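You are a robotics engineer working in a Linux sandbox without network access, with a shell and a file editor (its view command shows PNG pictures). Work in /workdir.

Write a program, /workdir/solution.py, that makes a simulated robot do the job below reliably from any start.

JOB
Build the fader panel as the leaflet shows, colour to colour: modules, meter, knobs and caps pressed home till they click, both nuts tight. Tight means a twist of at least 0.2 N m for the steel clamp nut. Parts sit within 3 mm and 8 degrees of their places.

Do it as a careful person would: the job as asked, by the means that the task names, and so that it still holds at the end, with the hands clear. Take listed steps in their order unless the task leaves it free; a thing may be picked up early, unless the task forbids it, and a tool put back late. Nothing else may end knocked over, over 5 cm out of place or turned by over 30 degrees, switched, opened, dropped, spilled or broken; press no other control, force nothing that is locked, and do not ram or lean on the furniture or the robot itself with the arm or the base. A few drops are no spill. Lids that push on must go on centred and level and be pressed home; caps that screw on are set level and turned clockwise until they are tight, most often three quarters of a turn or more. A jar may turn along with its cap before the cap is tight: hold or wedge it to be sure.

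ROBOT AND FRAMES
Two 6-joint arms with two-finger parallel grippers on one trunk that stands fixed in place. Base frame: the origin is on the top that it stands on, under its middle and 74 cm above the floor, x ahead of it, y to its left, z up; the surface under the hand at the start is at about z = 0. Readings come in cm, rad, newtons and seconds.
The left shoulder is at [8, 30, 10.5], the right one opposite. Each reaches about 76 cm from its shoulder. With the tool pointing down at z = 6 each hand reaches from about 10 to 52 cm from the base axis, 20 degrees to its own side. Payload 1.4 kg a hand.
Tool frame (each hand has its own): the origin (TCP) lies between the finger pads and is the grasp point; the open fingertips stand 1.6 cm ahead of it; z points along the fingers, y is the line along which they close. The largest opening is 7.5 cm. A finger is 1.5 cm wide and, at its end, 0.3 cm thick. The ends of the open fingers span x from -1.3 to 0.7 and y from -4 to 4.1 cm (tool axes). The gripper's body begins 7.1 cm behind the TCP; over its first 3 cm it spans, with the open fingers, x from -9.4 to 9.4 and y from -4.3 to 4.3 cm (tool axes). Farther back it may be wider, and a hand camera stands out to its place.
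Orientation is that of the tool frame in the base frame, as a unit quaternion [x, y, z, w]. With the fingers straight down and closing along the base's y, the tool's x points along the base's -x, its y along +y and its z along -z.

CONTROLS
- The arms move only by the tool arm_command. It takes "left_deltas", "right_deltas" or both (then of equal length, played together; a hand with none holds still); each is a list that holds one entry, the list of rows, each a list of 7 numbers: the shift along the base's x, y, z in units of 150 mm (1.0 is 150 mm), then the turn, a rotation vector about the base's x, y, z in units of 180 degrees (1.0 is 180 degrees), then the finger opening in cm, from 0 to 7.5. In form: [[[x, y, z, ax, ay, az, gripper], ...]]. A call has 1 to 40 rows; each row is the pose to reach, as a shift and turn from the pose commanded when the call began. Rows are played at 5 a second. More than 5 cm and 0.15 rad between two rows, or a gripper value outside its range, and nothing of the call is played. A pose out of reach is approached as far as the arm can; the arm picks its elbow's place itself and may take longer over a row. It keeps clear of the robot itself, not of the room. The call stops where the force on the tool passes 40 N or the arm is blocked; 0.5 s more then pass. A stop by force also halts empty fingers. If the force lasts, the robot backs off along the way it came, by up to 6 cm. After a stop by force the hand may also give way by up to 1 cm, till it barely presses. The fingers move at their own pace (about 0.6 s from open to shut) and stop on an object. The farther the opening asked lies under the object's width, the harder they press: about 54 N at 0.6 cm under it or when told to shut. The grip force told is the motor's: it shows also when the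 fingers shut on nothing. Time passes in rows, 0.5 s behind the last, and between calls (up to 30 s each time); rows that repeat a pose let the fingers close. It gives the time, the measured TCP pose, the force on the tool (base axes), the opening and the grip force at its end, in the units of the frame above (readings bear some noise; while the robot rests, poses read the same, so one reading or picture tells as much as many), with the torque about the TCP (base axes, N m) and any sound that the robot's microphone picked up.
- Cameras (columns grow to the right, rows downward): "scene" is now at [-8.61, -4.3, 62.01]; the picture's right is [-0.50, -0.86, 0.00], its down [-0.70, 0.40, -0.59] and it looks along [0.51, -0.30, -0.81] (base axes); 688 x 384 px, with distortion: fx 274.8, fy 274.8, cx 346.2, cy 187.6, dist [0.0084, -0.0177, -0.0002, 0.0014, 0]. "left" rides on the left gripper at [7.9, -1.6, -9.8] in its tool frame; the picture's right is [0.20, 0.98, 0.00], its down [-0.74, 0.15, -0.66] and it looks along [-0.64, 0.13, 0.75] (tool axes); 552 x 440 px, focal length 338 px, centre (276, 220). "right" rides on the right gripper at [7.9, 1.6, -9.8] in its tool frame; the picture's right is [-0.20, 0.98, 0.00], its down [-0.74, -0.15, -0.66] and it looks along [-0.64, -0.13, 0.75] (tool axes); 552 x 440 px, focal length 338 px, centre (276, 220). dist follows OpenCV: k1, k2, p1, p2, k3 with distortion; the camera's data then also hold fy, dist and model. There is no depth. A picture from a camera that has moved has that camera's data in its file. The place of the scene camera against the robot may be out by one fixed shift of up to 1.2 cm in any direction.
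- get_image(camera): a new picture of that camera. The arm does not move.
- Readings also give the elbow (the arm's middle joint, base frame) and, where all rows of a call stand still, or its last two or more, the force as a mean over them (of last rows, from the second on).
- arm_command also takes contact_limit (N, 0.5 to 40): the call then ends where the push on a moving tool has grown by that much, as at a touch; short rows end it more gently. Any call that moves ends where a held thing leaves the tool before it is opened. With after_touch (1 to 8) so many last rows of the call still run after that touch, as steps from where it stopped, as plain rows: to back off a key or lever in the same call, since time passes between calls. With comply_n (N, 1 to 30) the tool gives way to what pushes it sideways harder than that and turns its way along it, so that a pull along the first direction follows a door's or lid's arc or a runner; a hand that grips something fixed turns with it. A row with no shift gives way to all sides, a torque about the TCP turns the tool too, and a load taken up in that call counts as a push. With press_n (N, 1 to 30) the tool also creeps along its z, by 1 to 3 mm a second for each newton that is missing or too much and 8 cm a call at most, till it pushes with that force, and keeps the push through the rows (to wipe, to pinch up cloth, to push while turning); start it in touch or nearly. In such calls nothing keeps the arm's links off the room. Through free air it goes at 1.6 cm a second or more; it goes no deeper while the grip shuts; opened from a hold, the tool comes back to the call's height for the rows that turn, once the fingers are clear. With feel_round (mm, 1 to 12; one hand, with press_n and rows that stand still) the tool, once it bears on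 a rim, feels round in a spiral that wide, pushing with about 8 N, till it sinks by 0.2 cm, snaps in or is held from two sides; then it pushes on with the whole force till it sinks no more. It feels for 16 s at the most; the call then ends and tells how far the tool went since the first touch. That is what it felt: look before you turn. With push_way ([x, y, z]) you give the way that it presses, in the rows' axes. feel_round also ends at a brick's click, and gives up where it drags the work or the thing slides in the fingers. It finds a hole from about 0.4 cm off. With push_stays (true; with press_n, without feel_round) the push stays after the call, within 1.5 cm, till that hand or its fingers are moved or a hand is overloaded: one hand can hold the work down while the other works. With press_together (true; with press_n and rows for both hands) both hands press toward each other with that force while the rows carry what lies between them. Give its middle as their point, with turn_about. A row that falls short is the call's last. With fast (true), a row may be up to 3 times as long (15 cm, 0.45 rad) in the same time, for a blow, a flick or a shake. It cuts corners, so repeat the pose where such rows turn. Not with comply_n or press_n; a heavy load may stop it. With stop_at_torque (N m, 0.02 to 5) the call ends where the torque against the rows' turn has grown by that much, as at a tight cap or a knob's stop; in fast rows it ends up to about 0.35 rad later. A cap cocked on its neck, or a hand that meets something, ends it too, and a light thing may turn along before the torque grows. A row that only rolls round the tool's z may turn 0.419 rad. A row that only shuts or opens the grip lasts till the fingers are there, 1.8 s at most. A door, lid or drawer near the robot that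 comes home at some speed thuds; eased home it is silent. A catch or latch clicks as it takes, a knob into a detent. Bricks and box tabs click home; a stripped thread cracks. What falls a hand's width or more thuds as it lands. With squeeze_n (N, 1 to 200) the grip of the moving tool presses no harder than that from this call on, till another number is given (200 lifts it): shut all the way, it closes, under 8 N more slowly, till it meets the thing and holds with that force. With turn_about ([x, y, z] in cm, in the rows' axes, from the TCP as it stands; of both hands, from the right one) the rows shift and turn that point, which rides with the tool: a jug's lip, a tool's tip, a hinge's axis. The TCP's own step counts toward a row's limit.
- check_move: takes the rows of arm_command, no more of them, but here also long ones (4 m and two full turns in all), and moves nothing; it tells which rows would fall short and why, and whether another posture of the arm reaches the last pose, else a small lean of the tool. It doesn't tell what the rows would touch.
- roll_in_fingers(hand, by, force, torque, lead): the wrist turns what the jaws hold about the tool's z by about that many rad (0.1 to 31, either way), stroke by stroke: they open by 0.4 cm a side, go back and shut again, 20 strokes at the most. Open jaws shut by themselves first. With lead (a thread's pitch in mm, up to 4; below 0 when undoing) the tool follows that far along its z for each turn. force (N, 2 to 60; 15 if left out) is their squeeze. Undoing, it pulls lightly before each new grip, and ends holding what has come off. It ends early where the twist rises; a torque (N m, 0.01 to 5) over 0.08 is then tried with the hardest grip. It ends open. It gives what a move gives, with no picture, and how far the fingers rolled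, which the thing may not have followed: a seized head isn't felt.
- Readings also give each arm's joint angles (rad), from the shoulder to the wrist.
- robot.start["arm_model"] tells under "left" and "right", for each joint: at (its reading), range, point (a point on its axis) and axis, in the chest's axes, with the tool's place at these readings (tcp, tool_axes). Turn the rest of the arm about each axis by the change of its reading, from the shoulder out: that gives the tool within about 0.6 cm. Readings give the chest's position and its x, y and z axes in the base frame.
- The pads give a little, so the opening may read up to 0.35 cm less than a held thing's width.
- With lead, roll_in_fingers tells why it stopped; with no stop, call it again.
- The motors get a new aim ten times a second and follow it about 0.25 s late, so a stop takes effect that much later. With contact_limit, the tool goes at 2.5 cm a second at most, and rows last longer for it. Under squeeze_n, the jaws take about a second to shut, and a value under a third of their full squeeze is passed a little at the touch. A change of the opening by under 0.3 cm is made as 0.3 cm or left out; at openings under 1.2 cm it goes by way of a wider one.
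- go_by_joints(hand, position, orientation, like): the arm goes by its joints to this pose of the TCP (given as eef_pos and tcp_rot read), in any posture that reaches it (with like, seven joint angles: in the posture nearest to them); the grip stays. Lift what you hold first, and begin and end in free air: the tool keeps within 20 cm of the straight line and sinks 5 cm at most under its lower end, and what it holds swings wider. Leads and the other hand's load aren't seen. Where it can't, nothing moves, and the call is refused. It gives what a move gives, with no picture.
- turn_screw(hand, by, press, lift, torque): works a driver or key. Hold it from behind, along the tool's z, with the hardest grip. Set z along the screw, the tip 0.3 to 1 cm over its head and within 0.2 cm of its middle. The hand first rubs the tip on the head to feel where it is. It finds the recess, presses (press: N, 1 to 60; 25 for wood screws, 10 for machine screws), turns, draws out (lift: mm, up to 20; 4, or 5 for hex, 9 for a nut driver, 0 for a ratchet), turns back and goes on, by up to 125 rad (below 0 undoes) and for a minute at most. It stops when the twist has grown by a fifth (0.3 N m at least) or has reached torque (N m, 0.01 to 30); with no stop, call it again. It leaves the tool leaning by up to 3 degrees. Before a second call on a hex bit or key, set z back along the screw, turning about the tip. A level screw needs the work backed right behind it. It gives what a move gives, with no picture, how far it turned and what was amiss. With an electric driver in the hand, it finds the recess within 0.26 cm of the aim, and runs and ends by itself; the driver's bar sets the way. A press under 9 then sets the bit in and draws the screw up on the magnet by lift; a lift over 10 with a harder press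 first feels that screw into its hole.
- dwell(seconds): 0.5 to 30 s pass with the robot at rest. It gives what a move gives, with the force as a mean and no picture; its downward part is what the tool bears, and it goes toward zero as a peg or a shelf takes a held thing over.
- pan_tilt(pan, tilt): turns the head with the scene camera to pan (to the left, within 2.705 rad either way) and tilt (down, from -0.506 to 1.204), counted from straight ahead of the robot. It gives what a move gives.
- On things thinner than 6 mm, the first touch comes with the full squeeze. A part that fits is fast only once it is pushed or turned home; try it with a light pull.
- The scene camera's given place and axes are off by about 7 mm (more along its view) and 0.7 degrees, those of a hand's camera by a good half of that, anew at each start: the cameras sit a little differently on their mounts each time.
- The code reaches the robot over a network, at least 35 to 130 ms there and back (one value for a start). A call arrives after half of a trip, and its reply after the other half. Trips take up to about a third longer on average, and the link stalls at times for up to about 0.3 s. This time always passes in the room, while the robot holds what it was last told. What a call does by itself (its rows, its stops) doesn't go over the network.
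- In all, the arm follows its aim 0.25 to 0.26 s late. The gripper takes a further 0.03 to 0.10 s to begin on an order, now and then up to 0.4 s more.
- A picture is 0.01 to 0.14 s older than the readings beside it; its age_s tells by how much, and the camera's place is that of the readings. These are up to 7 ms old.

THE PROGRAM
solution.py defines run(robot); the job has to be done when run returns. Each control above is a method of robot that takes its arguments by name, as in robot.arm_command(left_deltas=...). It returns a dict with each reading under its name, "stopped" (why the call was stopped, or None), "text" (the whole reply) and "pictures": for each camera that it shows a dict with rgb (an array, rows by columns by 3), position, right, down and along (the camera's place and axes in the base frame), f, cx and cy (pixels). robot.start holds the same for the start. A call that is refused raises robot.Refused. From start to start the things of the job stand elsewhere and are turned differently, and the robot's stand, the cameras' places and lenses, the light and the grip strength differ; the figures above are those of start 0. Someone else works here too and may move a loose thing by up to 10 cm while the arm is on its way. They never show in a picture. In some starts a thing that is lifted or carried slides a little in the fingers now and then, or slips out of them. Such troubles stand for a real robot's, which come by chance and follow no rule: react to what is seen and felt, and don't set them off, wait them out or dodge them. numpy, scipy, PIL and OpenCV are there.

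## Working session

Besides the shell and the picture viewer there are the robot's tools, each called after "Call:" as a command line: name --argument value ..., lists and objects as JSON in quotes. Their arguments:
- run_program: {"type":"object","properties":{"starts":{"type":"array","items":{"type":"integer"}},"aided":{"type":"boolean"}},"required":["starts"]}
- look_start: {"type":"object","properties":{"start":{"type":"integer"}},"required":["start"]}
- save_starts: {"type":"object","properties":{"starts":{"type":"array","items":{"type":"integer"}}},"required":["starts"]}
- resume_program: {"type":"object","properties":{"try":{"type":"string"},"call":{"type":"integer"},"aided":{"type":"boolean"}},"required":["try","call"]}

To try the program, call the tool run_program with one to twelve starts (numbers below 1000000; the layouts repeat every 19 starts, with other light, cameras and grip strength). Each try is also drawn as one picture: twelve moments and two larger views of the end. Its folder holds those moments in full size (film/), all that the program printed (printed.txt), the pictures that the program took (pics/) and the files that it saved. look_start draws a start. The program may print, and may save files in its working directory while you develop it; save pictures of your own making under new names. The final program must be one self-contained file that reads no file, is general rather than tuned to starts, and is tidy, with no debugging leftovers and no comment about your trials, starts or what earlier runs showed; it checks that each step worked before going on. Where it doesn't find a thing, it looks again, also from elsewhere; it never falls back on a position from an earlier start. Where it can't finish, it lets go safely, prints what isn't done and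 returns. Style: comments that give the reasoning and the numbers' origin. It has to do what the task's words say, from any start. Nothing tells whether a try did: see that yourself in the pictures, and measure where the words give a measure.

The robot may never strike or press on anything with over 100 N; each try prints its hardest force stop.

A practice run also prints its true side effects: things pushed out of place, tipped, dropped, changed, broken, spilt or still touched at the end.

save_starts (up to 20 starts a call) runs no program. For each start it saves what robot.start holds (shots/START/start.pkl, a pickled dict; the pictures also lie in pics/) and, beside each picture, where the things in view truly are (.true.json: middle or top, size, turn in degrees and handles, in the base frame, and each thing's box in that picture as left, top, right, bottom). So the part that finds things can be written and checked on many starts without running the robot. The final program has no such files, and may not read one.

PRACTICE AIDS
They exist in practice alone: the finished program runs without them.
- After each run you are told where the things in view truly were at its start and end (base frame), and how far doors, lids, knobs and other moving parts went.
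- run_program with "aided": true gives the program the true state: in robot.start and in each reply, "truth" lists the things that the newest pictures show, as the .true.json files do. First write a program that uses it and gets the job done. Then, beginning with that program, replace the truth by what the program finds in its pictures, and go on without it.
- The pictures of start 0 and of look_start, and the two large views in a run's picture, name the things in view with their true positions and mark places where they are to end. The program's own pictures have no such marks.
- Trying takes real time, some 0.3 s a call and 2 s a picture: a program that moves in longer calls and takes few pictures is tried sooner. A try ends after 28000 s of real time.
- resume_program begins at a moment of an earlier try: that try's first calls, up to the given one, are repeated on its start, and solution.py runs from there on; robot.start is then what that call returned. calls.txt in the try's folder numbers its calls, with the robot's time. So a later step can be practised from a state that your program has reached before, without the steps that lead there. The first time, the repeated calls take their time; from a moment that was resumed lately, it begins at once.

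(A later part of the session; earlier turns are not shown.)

View /workdir/view/a.png

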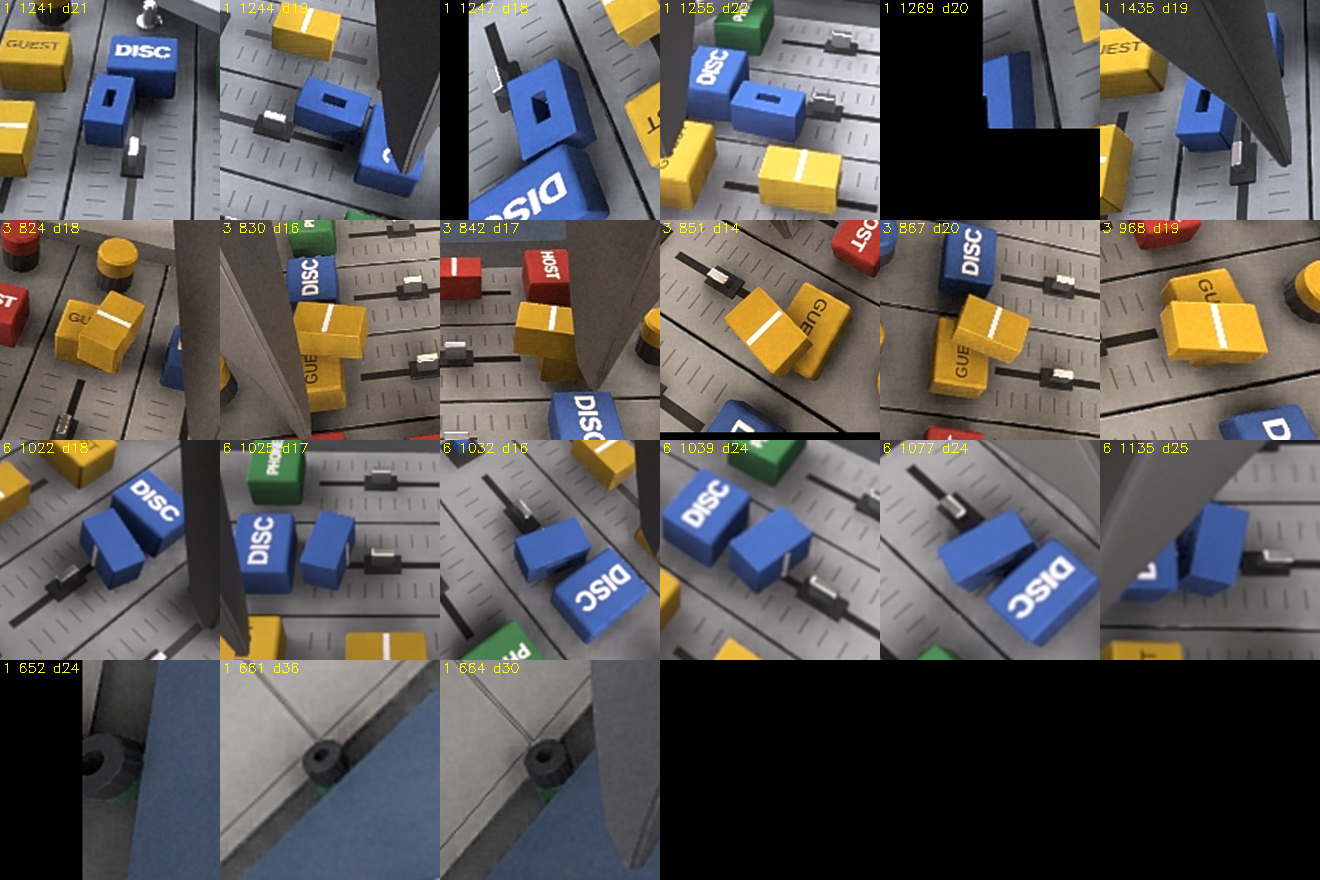

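```bash
cd /workdir; wc -l src/*; ls dev
```

```text
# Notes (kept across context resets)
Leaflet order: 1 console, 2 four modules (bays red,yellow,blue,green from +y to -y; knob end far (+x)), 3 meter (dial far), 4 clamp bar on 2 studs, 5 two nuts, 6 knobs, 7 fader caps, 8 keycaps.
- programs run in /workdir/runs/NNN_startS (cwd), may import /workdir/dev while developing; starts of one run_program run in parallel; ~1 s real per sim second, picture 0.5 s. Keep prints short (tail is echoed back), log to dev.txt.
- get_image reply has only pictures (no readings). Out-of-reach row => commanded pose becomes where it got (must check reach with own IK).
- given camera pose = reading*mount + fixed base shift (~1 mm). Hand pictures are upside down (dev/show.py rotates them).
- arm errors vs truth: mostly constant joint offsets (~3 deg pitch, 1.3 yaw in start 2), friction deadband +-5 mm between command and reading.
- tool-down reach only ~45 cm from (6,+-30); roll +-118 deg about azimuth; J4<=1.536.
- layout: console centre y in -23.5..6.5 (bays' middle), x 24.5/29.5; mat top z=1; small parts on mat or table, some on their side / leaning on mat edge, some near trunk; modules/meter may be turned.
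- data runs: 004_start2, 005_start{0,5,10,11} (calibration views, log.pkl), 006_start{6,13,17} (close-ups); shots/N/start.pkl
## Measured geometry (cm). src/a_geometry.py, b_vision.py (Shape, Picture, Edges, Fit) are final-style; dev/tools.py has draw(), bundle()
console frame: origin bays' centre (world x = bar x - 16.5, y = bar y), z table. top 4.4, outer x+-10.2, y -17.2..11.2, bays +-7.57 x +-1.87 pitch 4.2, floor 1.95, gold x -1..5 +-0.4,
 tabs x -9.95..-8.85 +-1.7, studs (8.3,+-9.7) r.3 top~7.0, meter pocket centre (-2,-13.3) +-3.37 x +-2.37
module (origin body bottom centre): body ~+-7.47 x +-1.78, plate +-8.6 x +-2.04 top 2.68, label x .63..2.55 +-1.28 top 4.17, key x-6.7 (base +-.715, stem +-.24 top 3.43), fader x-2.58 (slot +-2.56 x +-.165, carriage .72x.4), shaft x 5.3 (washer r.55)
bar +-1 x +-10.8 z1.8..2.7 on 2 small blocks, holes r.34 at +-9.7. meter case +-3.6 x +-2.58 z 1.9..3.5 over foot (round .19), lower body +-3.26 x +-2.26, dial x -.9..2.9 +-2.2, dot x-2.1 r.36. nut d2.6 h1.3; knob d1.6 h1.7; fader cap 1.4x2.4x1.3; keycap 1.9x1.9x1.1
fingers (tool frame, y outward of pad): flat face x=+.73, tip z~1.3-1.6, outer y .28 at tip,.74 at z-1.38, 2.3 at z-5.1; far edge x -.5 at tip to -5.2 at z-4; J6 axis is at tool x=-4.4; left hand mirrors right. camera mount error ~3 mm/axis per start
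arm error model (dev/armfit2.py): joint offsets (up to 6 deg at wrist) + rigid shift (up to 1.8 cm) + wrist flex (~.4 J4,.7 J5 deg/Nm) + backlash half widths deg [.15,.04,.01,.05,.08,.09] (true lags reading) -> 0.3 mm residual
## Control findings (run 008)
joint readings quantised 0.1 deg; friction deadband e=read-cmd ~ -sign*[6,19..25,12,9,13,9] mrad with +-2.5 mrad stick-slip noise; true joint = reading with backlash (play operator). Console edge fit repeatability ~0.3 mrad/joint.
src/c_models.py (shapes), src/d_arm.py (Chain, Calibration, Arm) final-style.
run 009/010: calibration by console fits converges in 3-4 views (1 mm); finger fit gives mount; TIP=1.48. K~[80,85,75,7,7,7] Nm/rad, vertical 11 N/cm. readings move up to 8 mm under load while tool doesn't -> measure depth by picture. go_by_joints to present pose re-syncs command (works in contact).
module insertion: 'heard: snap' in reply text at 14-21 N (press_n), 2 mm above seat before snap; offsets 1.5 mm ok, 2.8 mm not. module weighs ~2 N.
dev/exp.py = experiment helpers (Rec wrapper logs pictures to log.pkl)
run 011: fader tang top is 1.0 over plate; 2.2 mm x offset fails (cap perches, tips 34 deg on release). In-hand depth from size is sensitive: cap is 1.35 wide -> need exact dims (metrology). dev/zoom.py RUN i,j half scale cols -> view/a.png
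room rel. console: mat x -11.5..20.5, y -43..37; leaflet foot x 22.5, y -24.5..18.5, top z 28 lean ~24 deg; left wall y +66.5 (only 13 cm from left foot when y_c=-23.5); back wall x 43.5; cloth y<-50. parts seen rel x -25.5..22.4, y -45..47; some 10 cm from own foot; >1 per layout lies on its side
left arm: J1,J6 sign -1 (heading=-q1); right arm +1: use chain.sign
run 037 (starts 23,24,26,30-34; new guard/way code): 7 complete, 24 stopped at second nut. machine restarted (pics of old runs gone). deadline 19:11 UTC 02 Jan
037 analysis: start24 = dropped nut probably upside down, taken as upright, slid to the bar, 'lost'. J4 falls short at stretched poses when FOOT shift points outward (true joints = readings + offsets + J^+ shift; true J4 hits 1.57; runs 038/039). guard also has the OTHER arm's foot. lying fader 10 cm from foot needs yaw-skewed picks
run 040 (resume 037_start24 452; pics of upside-down nut, dev/t_nut*.py): collar clearly visible. leaflet stands 4.3 cm further -y in layout 5 -> measure it. dev/ed.py = sub/between helpers; dev/src_037 = sources before these fixes
after 040: nut model two-sided + tell_way_up + slide check; find_leaflet; guard has other foot/arm; Chain.overbend; last-resort picks (aside .7, skews)
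run 041: upside-down nut flipped OK in two regrasps, but on-side nut had doubt ~0.4 (forgotten again and again)
after 041: lying nut allowed doubt .65; stale leads dropped. dev/src_042 = sources of batch 042
run 042 (35,36,37,19,21,27,43,42): 6 complete; 35 (yellow knob at 47.9,10.2 by leaflet), 19 (nut) stopped
042 analysis: (a) phantom yellow knob at y=-84 preferred forever -> bound things to bench, forget unconfirmed; (b) leaning / on-rim nuts badly recognised (L0, L16 start with a leaning nut) ; (c) dropped module rolled 45 deg not found; (d) set_down None when fingertips stick out below part. dev/t_crop.py RUN x,y,z a b
after 042: traces/agreement weighted by visibility; tumbled (CEM); weigh_nut (multi-view lean search); clutter leads; seek_at_home; find split; shunned; set_down drop. dev/t_replay.py RUN a b [kind colour]
run 043 = stub batch (38,54,39,40,41,44,45,46), sources dev/src_043; blocks are fixed sticks at console (16.6, 4 / -8)
run 043 (38,54,39,40,41,44,45,46): 7 complete; 44: slipped knob lay beside the cloth inside my too big cloth box -> tight CLOTH, TABLE bounds. natural drops 0.3/start, 25% of them fatal
dev/stress.py + dev/stub_stress.py (copy to solution.py; run AIDED on old start numbers): every part is dropped once in mid-carry, nuts not screwed. run 044 = first stress batch
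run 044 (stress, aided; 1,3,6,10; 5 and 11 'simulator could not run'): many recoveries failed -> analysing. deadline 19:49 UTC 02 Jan
     11 src/HEAD.txt
      0 src/__pycache__
    108 src/a_geometry.py
    386 src/b_vision.py
    249 src/c_models.py
    389 src/d_arm.py
    207 src/e_space.py
    607 src/f_find.py
    274 src/g_grasp.py
    426 src/h_look.py
    130 src/i_hands.py
    350 src/j_job.py
   3137 total
__pycache__
armdata.pkl
armfit.py
armfit2.py
ba0.py
ba_b.py
ba_c.py
ba_f.py
ba_m.py
ba_n.py
ba_p.py
ba_s.py
base.py
build.py
console.pkl
crops.py
data.py
drive.py
ed.py
exp.py
fkres.py
kin.py
kin2.py
m1.py
mont.py
nut_truth.pkl
nutdata.py
probe.py
resume.txt
scene.pkl
show.py
src_029
src_034
src_037
src_042
src_043
src_044
step.py
step2.py
stop.txt
stress.py
stub.py
stub_stress.py
sum.py
survey_exp.py
t_bar.py
t_big.py
t_big2.py
t_blocks.py
t_cloth.py
t_console.py
t_cramp.py
t_crop.py
t_guard.py
t_guard2.py
t_guard3.py
t_guard4.py
t_guard5.py
t_guard6.py
t_guard7.py
t_hold.py
t_home.py
t_id.py
t_leaf.py
t_leaf2.py
t_m.py
t_moves.py
t_multi.py
t_n1.py
t_n2.py
t_n3.py
t_n4.py
t_n5.py
t_n6.py
t_notice.py
t_nut.py
t_nut2.py
t_nut3.py
t_nut4.py
t_nut5.py
t_p44.py
t_plan.py
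t_prof.py
t_rbar.py
t_replay.py
t_see.py
t_short.py
t_short2.py
t_short3.py
t_short4.py
t_short5.py
t_short6.py
t_short7.py
t_still.py
t_stuck.py
t_stuck2.py
t_top.py
t_wide.py
tools.py
top.py
tri.py
tri2.py
v.py
vb.py
x.py
x1.py
x2.py
x3.py
x4.py
x5.py
x_guard.py
x_j4.py
x_nut.py
x_ring.py
zoom.py
zoomt.pywc: src/__pycache__: Is a directory
```

```bash
cd /workdir; cat src/f_find.py
```

```text
from e_space import *

# ---------------------------------------------------------------------------
# Finding the parts in pictures.
# ---------------------------------------------------------------------------

# Hue as (log R/G, log B/G) less that of the grey table, measured on the parts.
HUES = {"red": (0.93, -0.05), "yellow": (0.21, -1.09), "green": (-0.61, -0.43), "blue": (-0.39, 0.55)}
BOARD_HUE = np.array([-0.17, 0.22])
# The share of each hue that other things have too: the board's wooden edge and its blue top.
DULL = {"red": 0.15, "yellow": 0.3, "green": 0.1, "blue": 0.4}
BLOCKS = 1.8  # the bar is laid out on two little blocks, which are fixed to the board behind the console
LEVELS = (0.0, MAT, BLOCKS, DECK, PANEL)  # on which things come to lie


class Thing:
    """A part and where it is. doubt (about 0 to 1) tells how badly pictures and model agreed."""

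    def __init__(self, kind, colour, T, flat=True):
        self.kind, self.colour, self.pose, self.flat = kind, colour, T, flat
        self.level = min(LEVELS, key=lambda z: abs(z - apply(T, kind.corners)[:, 2].min()))
        self.shape = kind.shapes[colour]
        self.doubt, self.seated = 0.0, False
        self.views = []

    def __str__(self):
        return f"{self.colour} {self.kind.name}" if self.colour else self.kind.name

    @property
    def middle(self):
        return apply(self.pose, self.kind.middle)

    @property
    def solids(self):
        return [solid.moved(self.pose) for solid in self.shape.solids]

    def copy(self):
        other = Thing(self.kind, self.colour, self.pose, self.flat)
        other.level = self.level
        return other

    def rested(self):
        """The pose without the little tilt and lift that a fit leaves."""
        up, T = self.pose[2, :3], self.pose
        if self.flat and (self.kind.small or self.upright):
            exact = np.eye(3)[np.argmax(np.abs(up))] * np.sign(up)
            if self.kind.turns == 24 and abs(up[2]) < 0.7:
                exact = unit(up * (1, 1, 0))
            R = T[:3, :3] @ rotation(np.cross(exact, up))
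            T = pose(self.middle - R @ self.kind.middle, R)
        lift = apply(T, self.kind.corners)[:, 2].min() - self.level
        return shifted(T, -lift * EZ) if self.kind.small or abs(lift) < 0.35 else T

    @property
    def upright(self):
        return self.pose[2, 2] > 0.9

    def parallax(self, *views):
        """The angle between two views of it, or 0 unless both are from near by."""
        sights = [view.camera[:3, 3] - self.middle for view in views]
        return angle_between(*sights) * (np.linalg.norm(sights, axis=1).max() < 28)

    @property
    def sure(self):
        """Which way a small part lies or leans shows only when it is seen from two sides."""
        if not self.kind.small or self.upright and self.flat and self.doubt < 0.25:
            return True
        return any(self.parallax(a, b) > 0.7 for a, b in itertools.combinations(self.views, 2))


def chroma(rgb):
    logs = np.log(rgb + 4)
    return logs[..., ::2] - logs[..., 1:2]


def tint(picture, colour, window=np.s_[:, :]):
    """For each pixel, from 0 for the background to 1 for the colour of a part."""
    hue = np.array(HUES[colour], np.float32)
    c = (chroma(picture.soft[window]) - picture.cast.astype(np.float32)) / (hue @ hue)
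    along, across = c @ hue, np.abs(c @ (hue[::-1] * np.float32((1, -1))))
    return np.clip((np.minimum(along, 3 * (along - 2 * across)) - DULL[colour]) / (0.85 - DULL[colour]), 0, 1)


def blobs(mask, least, most=np.inf):
    """(centre, area, outline) in pixels of the mask's patches, their holes filled."""
    found = []
    for contour in cv2.findContours(mask.astype(np.uint8), cv2.RETR_CCOMP, cv2.CHAIN_APPROX_SIMPLE)[0]:
        area = -cv2.contourArea(contour, oriented=True)
        if area >= 0 and least <= area + 2 * np.sqrt(area) + 1 <= most:
            hull = cv2.convexHull(contour)
            m = cv2.moments(hull)
            centre = np.array([m["m10"], m["m01"]]) / m["m00"] if m["m00"] else hull[:, 0].mean(axis=0)
            found.append((centre, area + 2 * np.sqrt(area) + 1, hull[:, 0].astype(float)))
    return found


def spots(picture, sign, least, most):
    """Middles of compact patches of least to most cm2, lighter (sign 1) or darker than all round them."""
    grey, found = picture.soft.mean(axis=2), []
    for level in np.geomspace(max(8, grey.min()), grey.max(), 18)[1:-1]:
        for centre, area, hull in blobs(sign * grey > sign * level, 3 + 25 * least, 1000 * most):
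            size = area * (np.linalg.norm(picture.on_level(centre, 2) - picture.camera[:3, 3]) / picture.focal[0]) ** 2
            if least < size < most and np.ptp(hull, axis=0).max() < 2.2 * np.sqrt(area):
                found.append(centre)
    # A true spot stands out at more than one level.
    kept = []
    for centre in found:
        near = [c for c in found if np.abs(c - centre).max() < 3]
        if len(near) > 1 and not any(np.abs(c - centre).max() < 4 for c in kept):
            kept.append(np.mean(near, axis=0))
    return kept


def traces(picture, shape, poses):
    """For each of many poses: where the shape's edges appear, their direction as edge_field has it, their weight."""
    some = np.flatnonzero(shape.face1.any(axis=1))
    some = some[np.unique(np.linspace(0, len(some) - 1, 150).astype(int))]
    T = inverse(picture.camera) @ poses
    R = T[:, :3, :3].transpose(0, 2, 1)
    point = shape.point[some] @ R + T[:, None, :3, 3]
    first, second, side = ((v[some] @ R * unit(point)).sum(2) for v in (shape.face1, shape.face2, shape.side))
    seen = np.clip(np.minimum(first, second) / -0.4, 0, 1) * (side <= 0)
    uv = picture.project(point)
    u, v = np.moveaxis(unit(picture.project(point + 0.01 * shape.along[some] @ R) - uv), 2, 0)
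    return uv, np.dstack([v * v - u * u, -2 * u * v]), seen * picture.inside(uv) * shape.weight[some]


def agreement(picture, shape, poses, field=None, toll=0.2):
    """A quick, rough measure of how well each pose puts the shape on edges. Each point in view costs toll."""
    uv, direction, weight = traces(picture, shape, poses)
    found = picture.sample(uv, picture.edge_field if field is None else field)
    return (weight * ((found * direction).sum(2) - toll)).sum(1)


def tumbled(picture, pixel, kind, colour):
    """The pose of a big part that has come to lie anyhow, its mark at a pixel: a random search that narrows down."""
    random, count = np.random.default_rng(0), 5000
    R = Rotation.from_euler("ZYX", random.uniform(-1, 1, (count, 3)) * (np.pi, 0.45, 1.7)).as_matrix()
    marks = picture.on_level(pixel, R[:, 2] @ kind.mark - (R[:, 2] @ kind.corners.T).min(axis=1)
                             + random.uniform(0, PANEL + 0.2, count))
    levers = np.linalg.norm(np.cross((kind.corners - kind.mark)[:, None], np.eye(3)), axis=2).max(axis=0)
    sight = marks.mean(axis=0) - picture.camera[:3, 3]
    scale = np.linalg.norm(sight) / picture.focal[0]
    for blur in np.geomspace(8, 0.6, 9):
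        poses = pose(marks - R @ kind.mark, R)
        field = cv2.GaussianBlur(picture.edge_field, (0, 0), blur) * np.sqrt(1 + blur / 2)
        astray = np.maximum(np.linalg.norm(picture.pixel(marks) - pixel, axis=1) * scale - 0.7, 0)
        score = agreement(picture, kind.shapes[colour], poses, field, 0.1) - 10 * astray
        best = np.repeat(np.argsort(-score)[:int(10 + 5 * blur)], 20)
        # Each change moves the edges by about as much as they are blurred.
        change = random.normal(size=(len(best), 7)) * blur * scale
        change[::20] = 0
        R = R[best] @ rotation(change[:, :3] / levers)
        marks = marks[best] + 0.5 * change[:, 3:6] + change[:, 6:] * sight / levers.max()
    return poses[best[0]]


# A nut's axis in 500 directions, which are about 9 degrees apart, and the height of its middle with each.
LEANS = Rotation.from_euler("ZY", np.c_[2.4 * np.arange(500), np.arccos(np.linspace(1, -1, 500))]).as_matrix()
LEAN_HEIGHTS = LEANS[:, 2] @ NUT.middle - (LEANS[:, 2] @ NUT.corners.T).min(axis=1)
NUT_OUTLINE = nut_outline()


def lean_scores(picture, middles, reach):
    """For each of the LEANS: how well a nut can agree within reach of its given middle, and where that then is."""
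    uv, direction, weight = traces(picture, NUT_OUTLINE, pose(middles - LEANS @ NUT.middle, LEANS))
    direction, shifts = direction * weight[..., None], np.zeros((len(LEANS), 2))
    scale = np.linalg.norm(middles[0] - picture.camera[:3, 3]) / picture.focal[0]
    for step, n in ((0.13, int(reach / 0.13)), (0.045, 1)):
        grid = np.array([g for g in itertools.product(range(-n, n + 1), repeat=2) if np.hypot(*g) < n + 0.5])
        grid = grid * step / scale
        scores = np.array([np.einsum("ijk,ijk->i", picture.sample(uv + (shifts + g)[:, None], picture.edge_field),
                                     direction) for g in grid])
        shifts += grid[scores.argmax(axis=0)]
    return scores.max(axis=0) - 0.1 * weight.sum(1), picture.on_level(picture.pixel(middles) + shifts, middles[:, 2])


def clutter(picture, solids):
    """Middles of the patches outside these solids in which edges run in all directions, as round a small thing."""
    free, back = np.ones(picture.rgb.shape[:2], np.uint8), inverse(picture.camera)
    for solid in picture.blockers + [solid.moved(back) for solid in solids]:
        if solid.corners[:, 2].max() > 2:
            cv2.fillConvexPoly(free, cv2.convexHull(picture.project(solid.corners).astype(np.int32)), 0)
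    field = picture.edge_field * cv2.erode(free, np.ones((11, 11)))[..., None]
    size = picture.focal[0] / picture.camera[2, 3]
    busy = (cv2.GaussianBlur(np.linalg.norm(field, axis=2), (0, 0), size)
            - np.linalg.norm(cv2.GaussianBlur(field, (0, 0), size), axis=2))
    # Nuts give 0.2 to 0.45, the bare board under 0.1.
    rows, columns = np.nonzero((busy == cv2.dilate(busy, np.ones((int(4 * size),) * 2))) & (busy > 0.18))
    return np.c_[columns, rows][np.argsort(busy[rows, columns])].astype(float)


def misfit(picture, thing, T):
    """The area (cm2) in which the picture's colour belies that the thing is at T."""
    centre = apply(T, thing.kind.mark)
    scale = apply(inverse(picture.camera), centre)[2] / picture.focal[0]
    low = np.maximum(picture.pixel(centre) - 1.9 / scale, 0).astype(int)
    high = np.maximum(picture.pixel(centre) + 1.9 / scale, low + 2).astype(int)
    window = np.s_[low[1]:high[1], low[0]:high[0]]
    seen, light = tint(picture, thing.colour, window), picture.soft[window].max(axis=2)
    if seen.size == 0 or seen.max() < 0.5:
        return 3.0
    eye = apply(inverse(T), picture.camera[:3, 3])[2]
    coats = sorted(thing.shape.paint, key=lambda coat: -abs(coat[0][:, 2].mean() - eye))
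    canvas = np.zeros((3 * seen.shape[0], 3 * seen.shape[1]), np.uint8)
    for corners, coat in coats:
        hull = cv2.convexHull(np.rint((picture.pixel(apply(T, corners)) - low) * 48 + 16).astype(np.int32))
        cv2.fillConvexPoly(canvas, hull, 255 * (coat == thing.colour), cv2.LINE_8, 4)
    drawn = cv2.GaussianBlur(cv2.resize(canvas, seen.shape[::-1], interpolation=cv2.INTER_AREA) / 255, (0, 0), 1.1)
    # A face in shadow may lose its colour, and blur spreads the white of a mark.
    lit = np.clip(light / np.percentile(light[seen >= 0.5], 85), 0.3, 1) ** 2
    wrong = np.maximum(seen - drawn - 0.3, 0) + lit * np.maximum(drawn - cv2.dilate(seen, None) - 0.2, 0)
    return float(wrong.sum() * scale ** 2 / 0.7)


def patches(picture, colour, known=()):
    """Blobs of a colour, less those of the known (corners, colour) pairs."""
    mask = (tint(picture, colour) > 0.5).astype(np.uint8)
    margin = 0.35 * np.array(list(itertools.product((-1, 1), repeat=3)))
    for corners, coat in known:
        local = apply(inverse(picture.camera), (corners[:, None] + margin).reshape(-1, 3))
        if coat == colour and local[:, 2].min() > 2:
            cv2.fillConvexPoly(mask, cv2.convexHull(picture.project(local).astype(np.int32)), 0)
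    # The white line across a fader cap must not cut its blob in two.
    size = 2 * int(0.17 * picture.focal[0] / picture.camera[2, 3]) + 5
    mask = cv2.morphologyEx(cv2.morphologyEx(mask, cv2.MORPH_OPEN, np.ones((2, 2))), cv2.MORPH_CLOSE,
                            cv2.getStructuringElement(cv2.MORPH_ELLIPSE, (size, size)))
    return blobs(mask, 15)


def find_console(picture):
    """The console's pose from a picture of the scene camera, or None. Any blob may be one of its colour tabs."""
    picture.cast = np.median(chroma(picture.soft[picture.height // 3::4, ::4]), axis=(0, 1))
    turns, guesses = turned(np.eye(3), 120), []
    for colour in COLOURS:
        for centre, _, _ in blobs(tint(picture, colour) > 0.4, 12, 400):
            poses = pose(picture.on_level(centre, DECK) - turns @ (-9.4, BAY_Y[colour], DECK), turns)
            score = agreement(picture, CONSOLE, poses)
            guesses.append((score.max(), poses[np.argmax(score)]))
    back, fits = inverse(picture.camera), []
    for _, T in sorted(guesses, key=lambda guess: -guess[0])[:6]:
        fits.append(Fit(picture, CONSOLE, back @ T, spread(back @ T, 0.7, np.array([0.7, 0.7, 2.5]) * DEG)))
    best = max(fits, key=lambda fit: fit.support * (fit.count > 100), default=None)
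    if best is None or best.support < 0.4:
        return None
    T = picture.camera @ best.T
    return flat_pose(*picture.on_level(picture.pixel(apply(T, DECK * EZ)), DECK)[:2], 0, yaw_of(T))


def find_leaflet(picture, console):
    """The y bounds, in the console's frame, of all places of the leaflet that the picture allows."""
    middles = np.arange(-15, 9, 0.25)
    score = agreement(picture, leaflet_shape(), console @ pose(np.outer(middles, EY)))
    likely = middles[score > score.max() - 1]
    return likely.min() - 22.3, likely.max() + 22.3


class Bench:
    """The table with all that is known to be on it."""

    GRID = np.array([(x, y, 0) for x in np.arange(-35.5, 29, 2.5) for y in np.arange(-70, 64, 2.5)], float)
    AROUND = np.array([(0, 0, 0), EX, EY, -EX, -EY])
    TUMBLED = Rotation.random(700, random_state=0).as_matrix()

    def __init__(self, console, leaflet):
        self.console, self.leaflet, self.room = console, leaflet, room_solids(console, leaflet)
        self.frame = CONSOLE.moved(console)
        self.things, self.leads, self.casts = [], [], {}
        self.built = CONSOLE  # with the parts that are home, in the console's frame
        self.blocks = [box_solid((14.5, y - 0.5, MAT), (18.7, y + 0.5, BLOCKS - 0.1)).moved(console) for y in (4, -8)]
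        self.last_seen = {}
        self.missed = None  # (kind, colour, home) of the part that is being searched for
        cells = apply(console, self.GRID)
        cells[:, 2] = self.ground(cells) + 1
        self.cells = cells[np.all([s.clearance(cells) > 0.5 for s in self.room[2:] + self.frame.solids], axis=0)]

    def solids(self, but=None):
        return self.frame.solids + [s for t in self.things if t is not but for s in t.solids]
< truncated lines 279-358 >
...) + max(0.0, gap_ - 0.4) * (not thing.flat)

    def identify(self, picture, pixel, kinds, colour, screens):
        """Things, the likeliest first, whose mark the pixel may show: upright, lying or leaning."""
        found = []
        for stage, enough in enumerate((0.22, 0.3, 0)):
            for kind in kinds:
                steps = 48 if kind.small else 180
                groups = ([turned(np.eye(3), 1 if kind.turns == 24 else steps)],
                          [rotation(OVER)[None]] if kind is NUT else [turned(R, steps) for R in kind.rests[1:]],
                          [self.TUMBLED] * (kind in CAPS))[stage]
                poses = [T for turns in groups for T in self.guesses(picture, pixel, kind, colour, turns, 1 + (stage > 0))]
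                if stage == 2 and not kind.small and self.misses(kind, colour):
                    poses = [tumbled(picture, pixel, kind, colour)]
                for T in poses:
                    thing = Thing(kind, colour, T, flat=stage < 2)
                    if self.judge(picture, thing, screens, 0.2, (5 if kind.small else 2) * DEG):
                        found.append(thing)
            found.sort(key=lambda t: t.doubt)
            if found and found[0].doubt < enough:
                break
        return found

    def guesses(self, picture, pixel, kind, colour, turns, count):
        """The best few poses with one of these rotations, on each surface that may be meant."""
        marks = turns @ kind.mark
        if kind is NUT:
            # Its mark is that end of its hole which faces the camera.
            marks[turns[:, :, 2] @ (picture.on_level(pixel, 0) - picture.camera[:3, 3]) > 0] = 0
        heights = marks[:, 2] - (kind.corners @ turns[:, 2].T).min(axis=0)
        # A blob's middle is not quite the mark.
        jitter = np.r_[[(0, 0, 0)], 0.3 * turned(np.eye(3), 6)[:, 0]][:7 if len(turns) < 100 else 1]
        for level in [BLOCKS] * (kind is BAR) + self.levels(picture, pixel, heights.mean()):
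            origins = picture.on_level(pixel, level + heights) - marks
            poses = pose(origins + jitter[:, None], turns).reshape(-1, 4, 4)
            score = agreement(picture, kind.shapes[colour], poses)
            for _ in range(count):
                if score.max() > -np.inf:
                    best = poses[np.argmax(score)]
                    score[poses[:, :3, 2] @ best[:3, 2] > 0.8] = -np.inf
                    yield best

    # -- Keeping track --------------------------------------------------------

    def all_of(self, kind, colour=None):
        return sorted((t for t in self.things if t.kind is kind and t.colour == colour), key=lambda t: t.doubt)

    def misses(self, kind, colour):
        return self.missed is not None and self.missed[:2] == (kind, colour)

    def forget(self, thing):
        self.things.remove(thing)
        self.last_seen[thing.kind, thing.colour] = thing.middle

    def loose(self):
        return [thing for thing in self.things if not thing.seated]

    def clear_view(self, picture, points, but=None, far=48):
        """Whether points on the table are near and in plain sight."""
        return (np.linalg.norm(points[0] - picture.camera[:3, 3]) < far
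                and picture.shows(points, self.room[1:] + self.solids(but)).all())

    def notice(self, picture):
        """Brings what is known up to date with a picture."""
        self.balance(picture)
        self.leads = [lead for lead in self.leads
                      if not self.clear_view(picture, lead[0] + 0.5 * EZ + 1.5 * self.AROUND, far=25)]
        for thing in [t for t in self.loose() if t.kind not in CAPS]:
            self.check(picture, thing)
        if self.missed:
            self.seek_at_home(picture, *self.missed)
        for colour in COLOURS:
            if not self.all_of(MODULE, colour):
                labels = [centre for centre, _, _ in patches(picture, colour, self.frame.paint)]
                self.seek(picture, labels, MODULE, colour)
        if not self.all_of(METER):
            self.seek(picture, spots(picture, 1, 8, 35), METER)
        enough = self.all_of(BAR) and sum(nut.doubt < 0.25 for nut in self.all_of(NUT)) >= 2
        dots = [] if enough and not self.missed else spots(picture, -1, 0.08, 0.6)
        if not self.all_of(BAR):
            self.seek(picture, dots, BAR)
        for colour in COLOURS:
            self.notice_caps(picture, colour)
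        self.seek(picture, dots, NUT)
        if self.misses(NUT, None):
            # Seen edge-on, a nut has no mark.
            points = [picture.on_level(pixel, 1.5) for pixel in clutter(picture, self.solids() + self.blocks)]
            self.leads = [(point, NUT) for point in points if self.clear_view(picture, point[None])] + self.leads
        # Two things can't be in one place. A cap's colour is better proof than a nut's edges.
        kept = [thing for thing in self.things if thing.seated]
        for thing in sorted(self.loose(), key=lambda t: (t.kind.small, t.kind is NUT, picture not in t.views, t.doubt)):
            apart = 1.9 if thing.kind is NUT else 1.15
            if self.over(TABLE, thing.middle) and not any(
                    np.linalg.norm(thing.middle - t.middle) < apart
                    or min(s.clearance(thing.middle) for s in t.solids) < 0 for t in kept):
                kept.append(thing)
        self.things, self.leads = kept, [lead for lead in self.leads if self.over(TABLE, lead[0])]

    def check(self, picture, thing):
        """Follows a known thing, or forgets it if the picture shows that it is gone."""
        core = apply(thing.pose, (thing.kind.middle + thing.kind.mark) / 2)
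        distance = np.linalg.norm(core - picture.camera[:3, 3])
        if distance > 42 or not picture.inside(picture.pixel(core), -60):
            return
        trial = thing.copy()
        if not self.judge(picture, trial, self.screens(picture, thing), 0.35, (8 if thing.kind.small else 1.5) * DEG):
            return
        trial.views = [picture]
        if thing.kind is NUT and not self.plain_nut(picture, trial, thing):
            if distance > 30 or not picture.shows(thing.middle + 0.9 * self.AROUND).all():
                return
            trial = self.weigh_nut(picture, picture.pixel(thing.middle), thing)
        if trial and trial.doubt < (0.4 if trial.flat else 0.55):
            thing.__dict__.update(trial.__dict__)
        elif ((thing.kind.small or trial.doubt > thing.kind.limit + 0.1)
              and self.clear_view(picture, core[None] + EZ, thing)):
            self.forget(thing)

    def seek(self, picture, pixels, kind, colour=None):
        """Adds the things of a kind whose mark is at one of the pixels."""
        for pixel in pixels:
            point = picture.on_level(pixel, kind.mark[2])
            distance = np.linalg.norm(point - picture.camera[:3, 3])
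            # A part that is missed may have fallen on top of others.
            if not (self.clear_view(picture, point[None] + 0.3 * EZ) or self.misses(kind, colour)
                    and distance < 40 and picture.shows(point[None] + 0.3 * EZ, self.room[1:])[0]):
                continue
            if kind is NUT and any(np.linalg.norm(picture.pixel(nut.middle) - pixel) * distance < 1.3 * picture.focal[0]
                                   for nut in self.all_of(NUT) if nut.seated or picture in nut.views):
                continue
            thing = next(iter(self.identify(picture, pixel, [kind], colour, self.screens(picture))), None)
            if kind is NUT and not (thing and self.plain_nut(picture, thing)) and distance < 28:
                thing = self.weigh_nut(picture, pixel)
            if not thing or thing.doubt > kind.limit + 0.1:
                continue
            if thing.doubt > (kind.limit - 0.07 if distance < 28 else 0.3):
                self.leads += [(thing.middle, colour or kind)] * int(distance > 25)
                continue
            thing.views = [picture]
            self.things.append(thing)
            if kind is not NUT:
                # Its markings may have been taken for small parts before.
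                self.things = [t for t in self.things if t.seated or not t.kind.small or not t.views
                               or t.views[0].shows(t.middle[None], thing.solids)[0]]
                return

    def seek_at_home(self, picture, kind, colour, home):
        """A part that left the fingers over its place may stand there, at any height up to the brim."""
        found = []
        if np.linalg.norm(home[:3, 3] - picture.camera[:3, 3]) < 28:
            for level, way_up in itertools.product(np.arange(kind.seat, kind.brim + 0.3, 0.3),
                                                   [np.eye(4)] + [NUT_OVER] * (kind is NUT)):
                thing = Thing(kind, colour, home @ way_up, flat=False)
                thing.level, thing.views = level, [picture]
                thing.pose = shifted(thing.pose, (level - apply(thing.pose, kind.corners)[:, 2].min()) * EZ)
                if self.judge(picture, thing, self.screens(picture), 0.1, 2 * DEG) and thing.doubt < kind.limit:
                    found.append(thing)
        self.things += sorted(found, key=lambda t: t.doubt)[:1]

    def plain_nut(self, picture, nut, old=None):
        """Whether a nut that was fitted to the picture clearly lies on one of its ends. It also settles which:
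        upside down, the outline fits nearly as well, but the hole is out of place."""
        def merit(thing):
            in_hole = np.linalg.norm(thing.shape.point[thing.fit.edges.index, :2], axis=1) < 0.35
            return thing.fit.support + 0.5 * thing.fit.found[in_hole].sum() / max(in_hole.sum(), 1)

        if not nut.flat or abs(nut.pose[2, 2]) < 0.9:
            return False
        other = nut.copy()
        other.pose = nut.pose @ NUT_OVER
        if self.judge(picture, other, self.screens(picture, old)) and merit(other) > merit(nut) + 0.05:
            nut.pose, nut.doubt, nut.fit = other.pose, other.doubt, other.fit
        return nut.doubt < 0.25

    def weigh_nut(self, picture, pixel, old=None):
        """A nut that lies or leans in any way, by this picture and the earlier ones of it; None if there is none.

        The pixel shows its hole or, if it is known, about its middle.
        """
        views = [view for view in old.views if view is not picture and old.parallax(view, picture)] if old else []
        views = sorted(views, key=lambda view: -old.parallax(view, picture))[:3]
        facing = np.sign(LEANS[:, :, 2] @ (picture.camera[:3, 3] - picture.on_level(pixel, 0)))
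        marks = LEANS[:, :, 2] * facing[:, None] * (0 if old else NUT.middle[2])
        found = []
        for level in set(self.levels(picture, pixel, 1.0) + ([old.level] if old else [])):
            middles = picture.on_level(pixel, level + LEAN_HEIGHTS + marks[:, 2]) - marks
            here, middles = lean_scores(picture, middles, 0.9 if old else 0.3)
            score = np.mean([here] + [lean_scores(view, middles, 0.4)[0] for view in views], axis=0)
            # Edge-on, its two ends look alike, so what was known of its axis counts too.
            score += 0.5 * (LEANS[:, :, 2] @ old.pose[:3, 2] > 0.7) if old else 0
            for i in [0, len(LEANS) - 1, *np.argsort(-score)[:25]]:
                flat = not 0.09 < abs(LEANS[i, 2, 2]) < 0.99
                nut = Thing(NUT, None, pose(middles[i] - LEANS[i] @ NUT.middle, LEANS[i]), flat)
                nut.level, nut.views = level, [picture] + views
                merit = score[i] + 0.7 * flat - 4 * (self.absurdity(nut) if level <= MAT else 0.1)
                nut.doubt = max(0.26, 0.5 - merit / 60)
                found.append((merit, here[i], nut))
        merit, here, nut = max(found, key=lambda f: f[0], default=(0, 0, None))
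        # Other things score up to 9, a nut 10 to 15 when an end is in view and 5 to 8 edge-on.
        return nut if (here > 4.5 and merit > 7 if old else merit > 9.2) else None

    def notice_caps(self, picture, colour):
        known = self.frame.paint + [(apply(t.pose, corners), coat) for t in self.things
                                    if t.seated or t.kind is MODULE for corners, coat in t.shape.paint]
        loose = [t for t in self.things if t.kind in CAPS and t.colour == colour and not t.seated]
        for centre, area, outline in patches(picture, colour, known):
            point = picture.on_level(centre, 1.5)
            scale = apply(inverse(picture.camera), point)[2] / picture.focal[0]
            old = next((t for t in loose if np.linalg.norm(picture.pixel(t.middle) - centre) * scale < 1.3), None)
            if old:
                loose.remove(old)
            if not 0.3 < area * scale ** 2 < 16 or not picture.shows(point[None], self.room[2:], 0.3)[0]:
                continue
            rim = picture.on_level(outline + 3 * unit(outline - centre), 2.5)
            # To tell what it is takes all of its outline; to follow it, most of that will do.
            whole = picture.shows(rim, self.room[2:]).mean() > (0.65 if old else 0.99) and scale * picture.focal[0] < 45
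            if not (whole and self.weigh(picture, centre, colour, old)) and not old and scale * picture.focal[0] < 60:
                self.leads.append((point, colour))
        for thing in loose:
            if self.clear_view(picture, thing.middle + 0.7 * EZ + 0.8 * self.AROUND, thing, 40):
                self.forget(thing)

    def weigh(self, picture, pixel, colour, old):
        """Decides what cap a blob is, by this picture and the earlier ones of it."""
        screens = self.screens(picture, old)
        found, views = [], [picture]
        if old:
            trial = old.copy()
            if self.judge(picture, trial, screens, 0.35):
                found = [trial]
                if np.linalg.norm(trial.middle - old.middle) < 1.0:
                    views += sorted(old.views, key=lambda view: -old.parallax(view, picture))[:2]
        if not (found and old.sure and found[0].doubt < 0.25):
            found = sorted(found + self.identify(picture, pixel, CAPS, colour, screens), key=lambda t: t.doubt)[:5]
            for thing in found:
                doubts, weights = [thing.doubt], [np.linalg.norm(thing.middle - picture.camera[:3, 3]) ** -2]
                for view in views[1:]:
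                    trial = thing.copy()
                    doubts.append(min(0.8, trial.doubt) if self.judge(view, trial, self.screens(view, old)) else 0.5)
                    weights.append(np.linalg.norm(thing.middle - view.camera[:3, 3]) ** -2)
                thing.doubt = np.average(doubts, weights=weights)
        best = min(found, key=lambda t: t.doubt, default=None)
        if best is None or best.doubt > best.kind.limit:
            return False
        if old:
            old.__dict__.update(best.__dict__)
        else:
            self.things.append(best)
        (old or best).views = views
        return True
```

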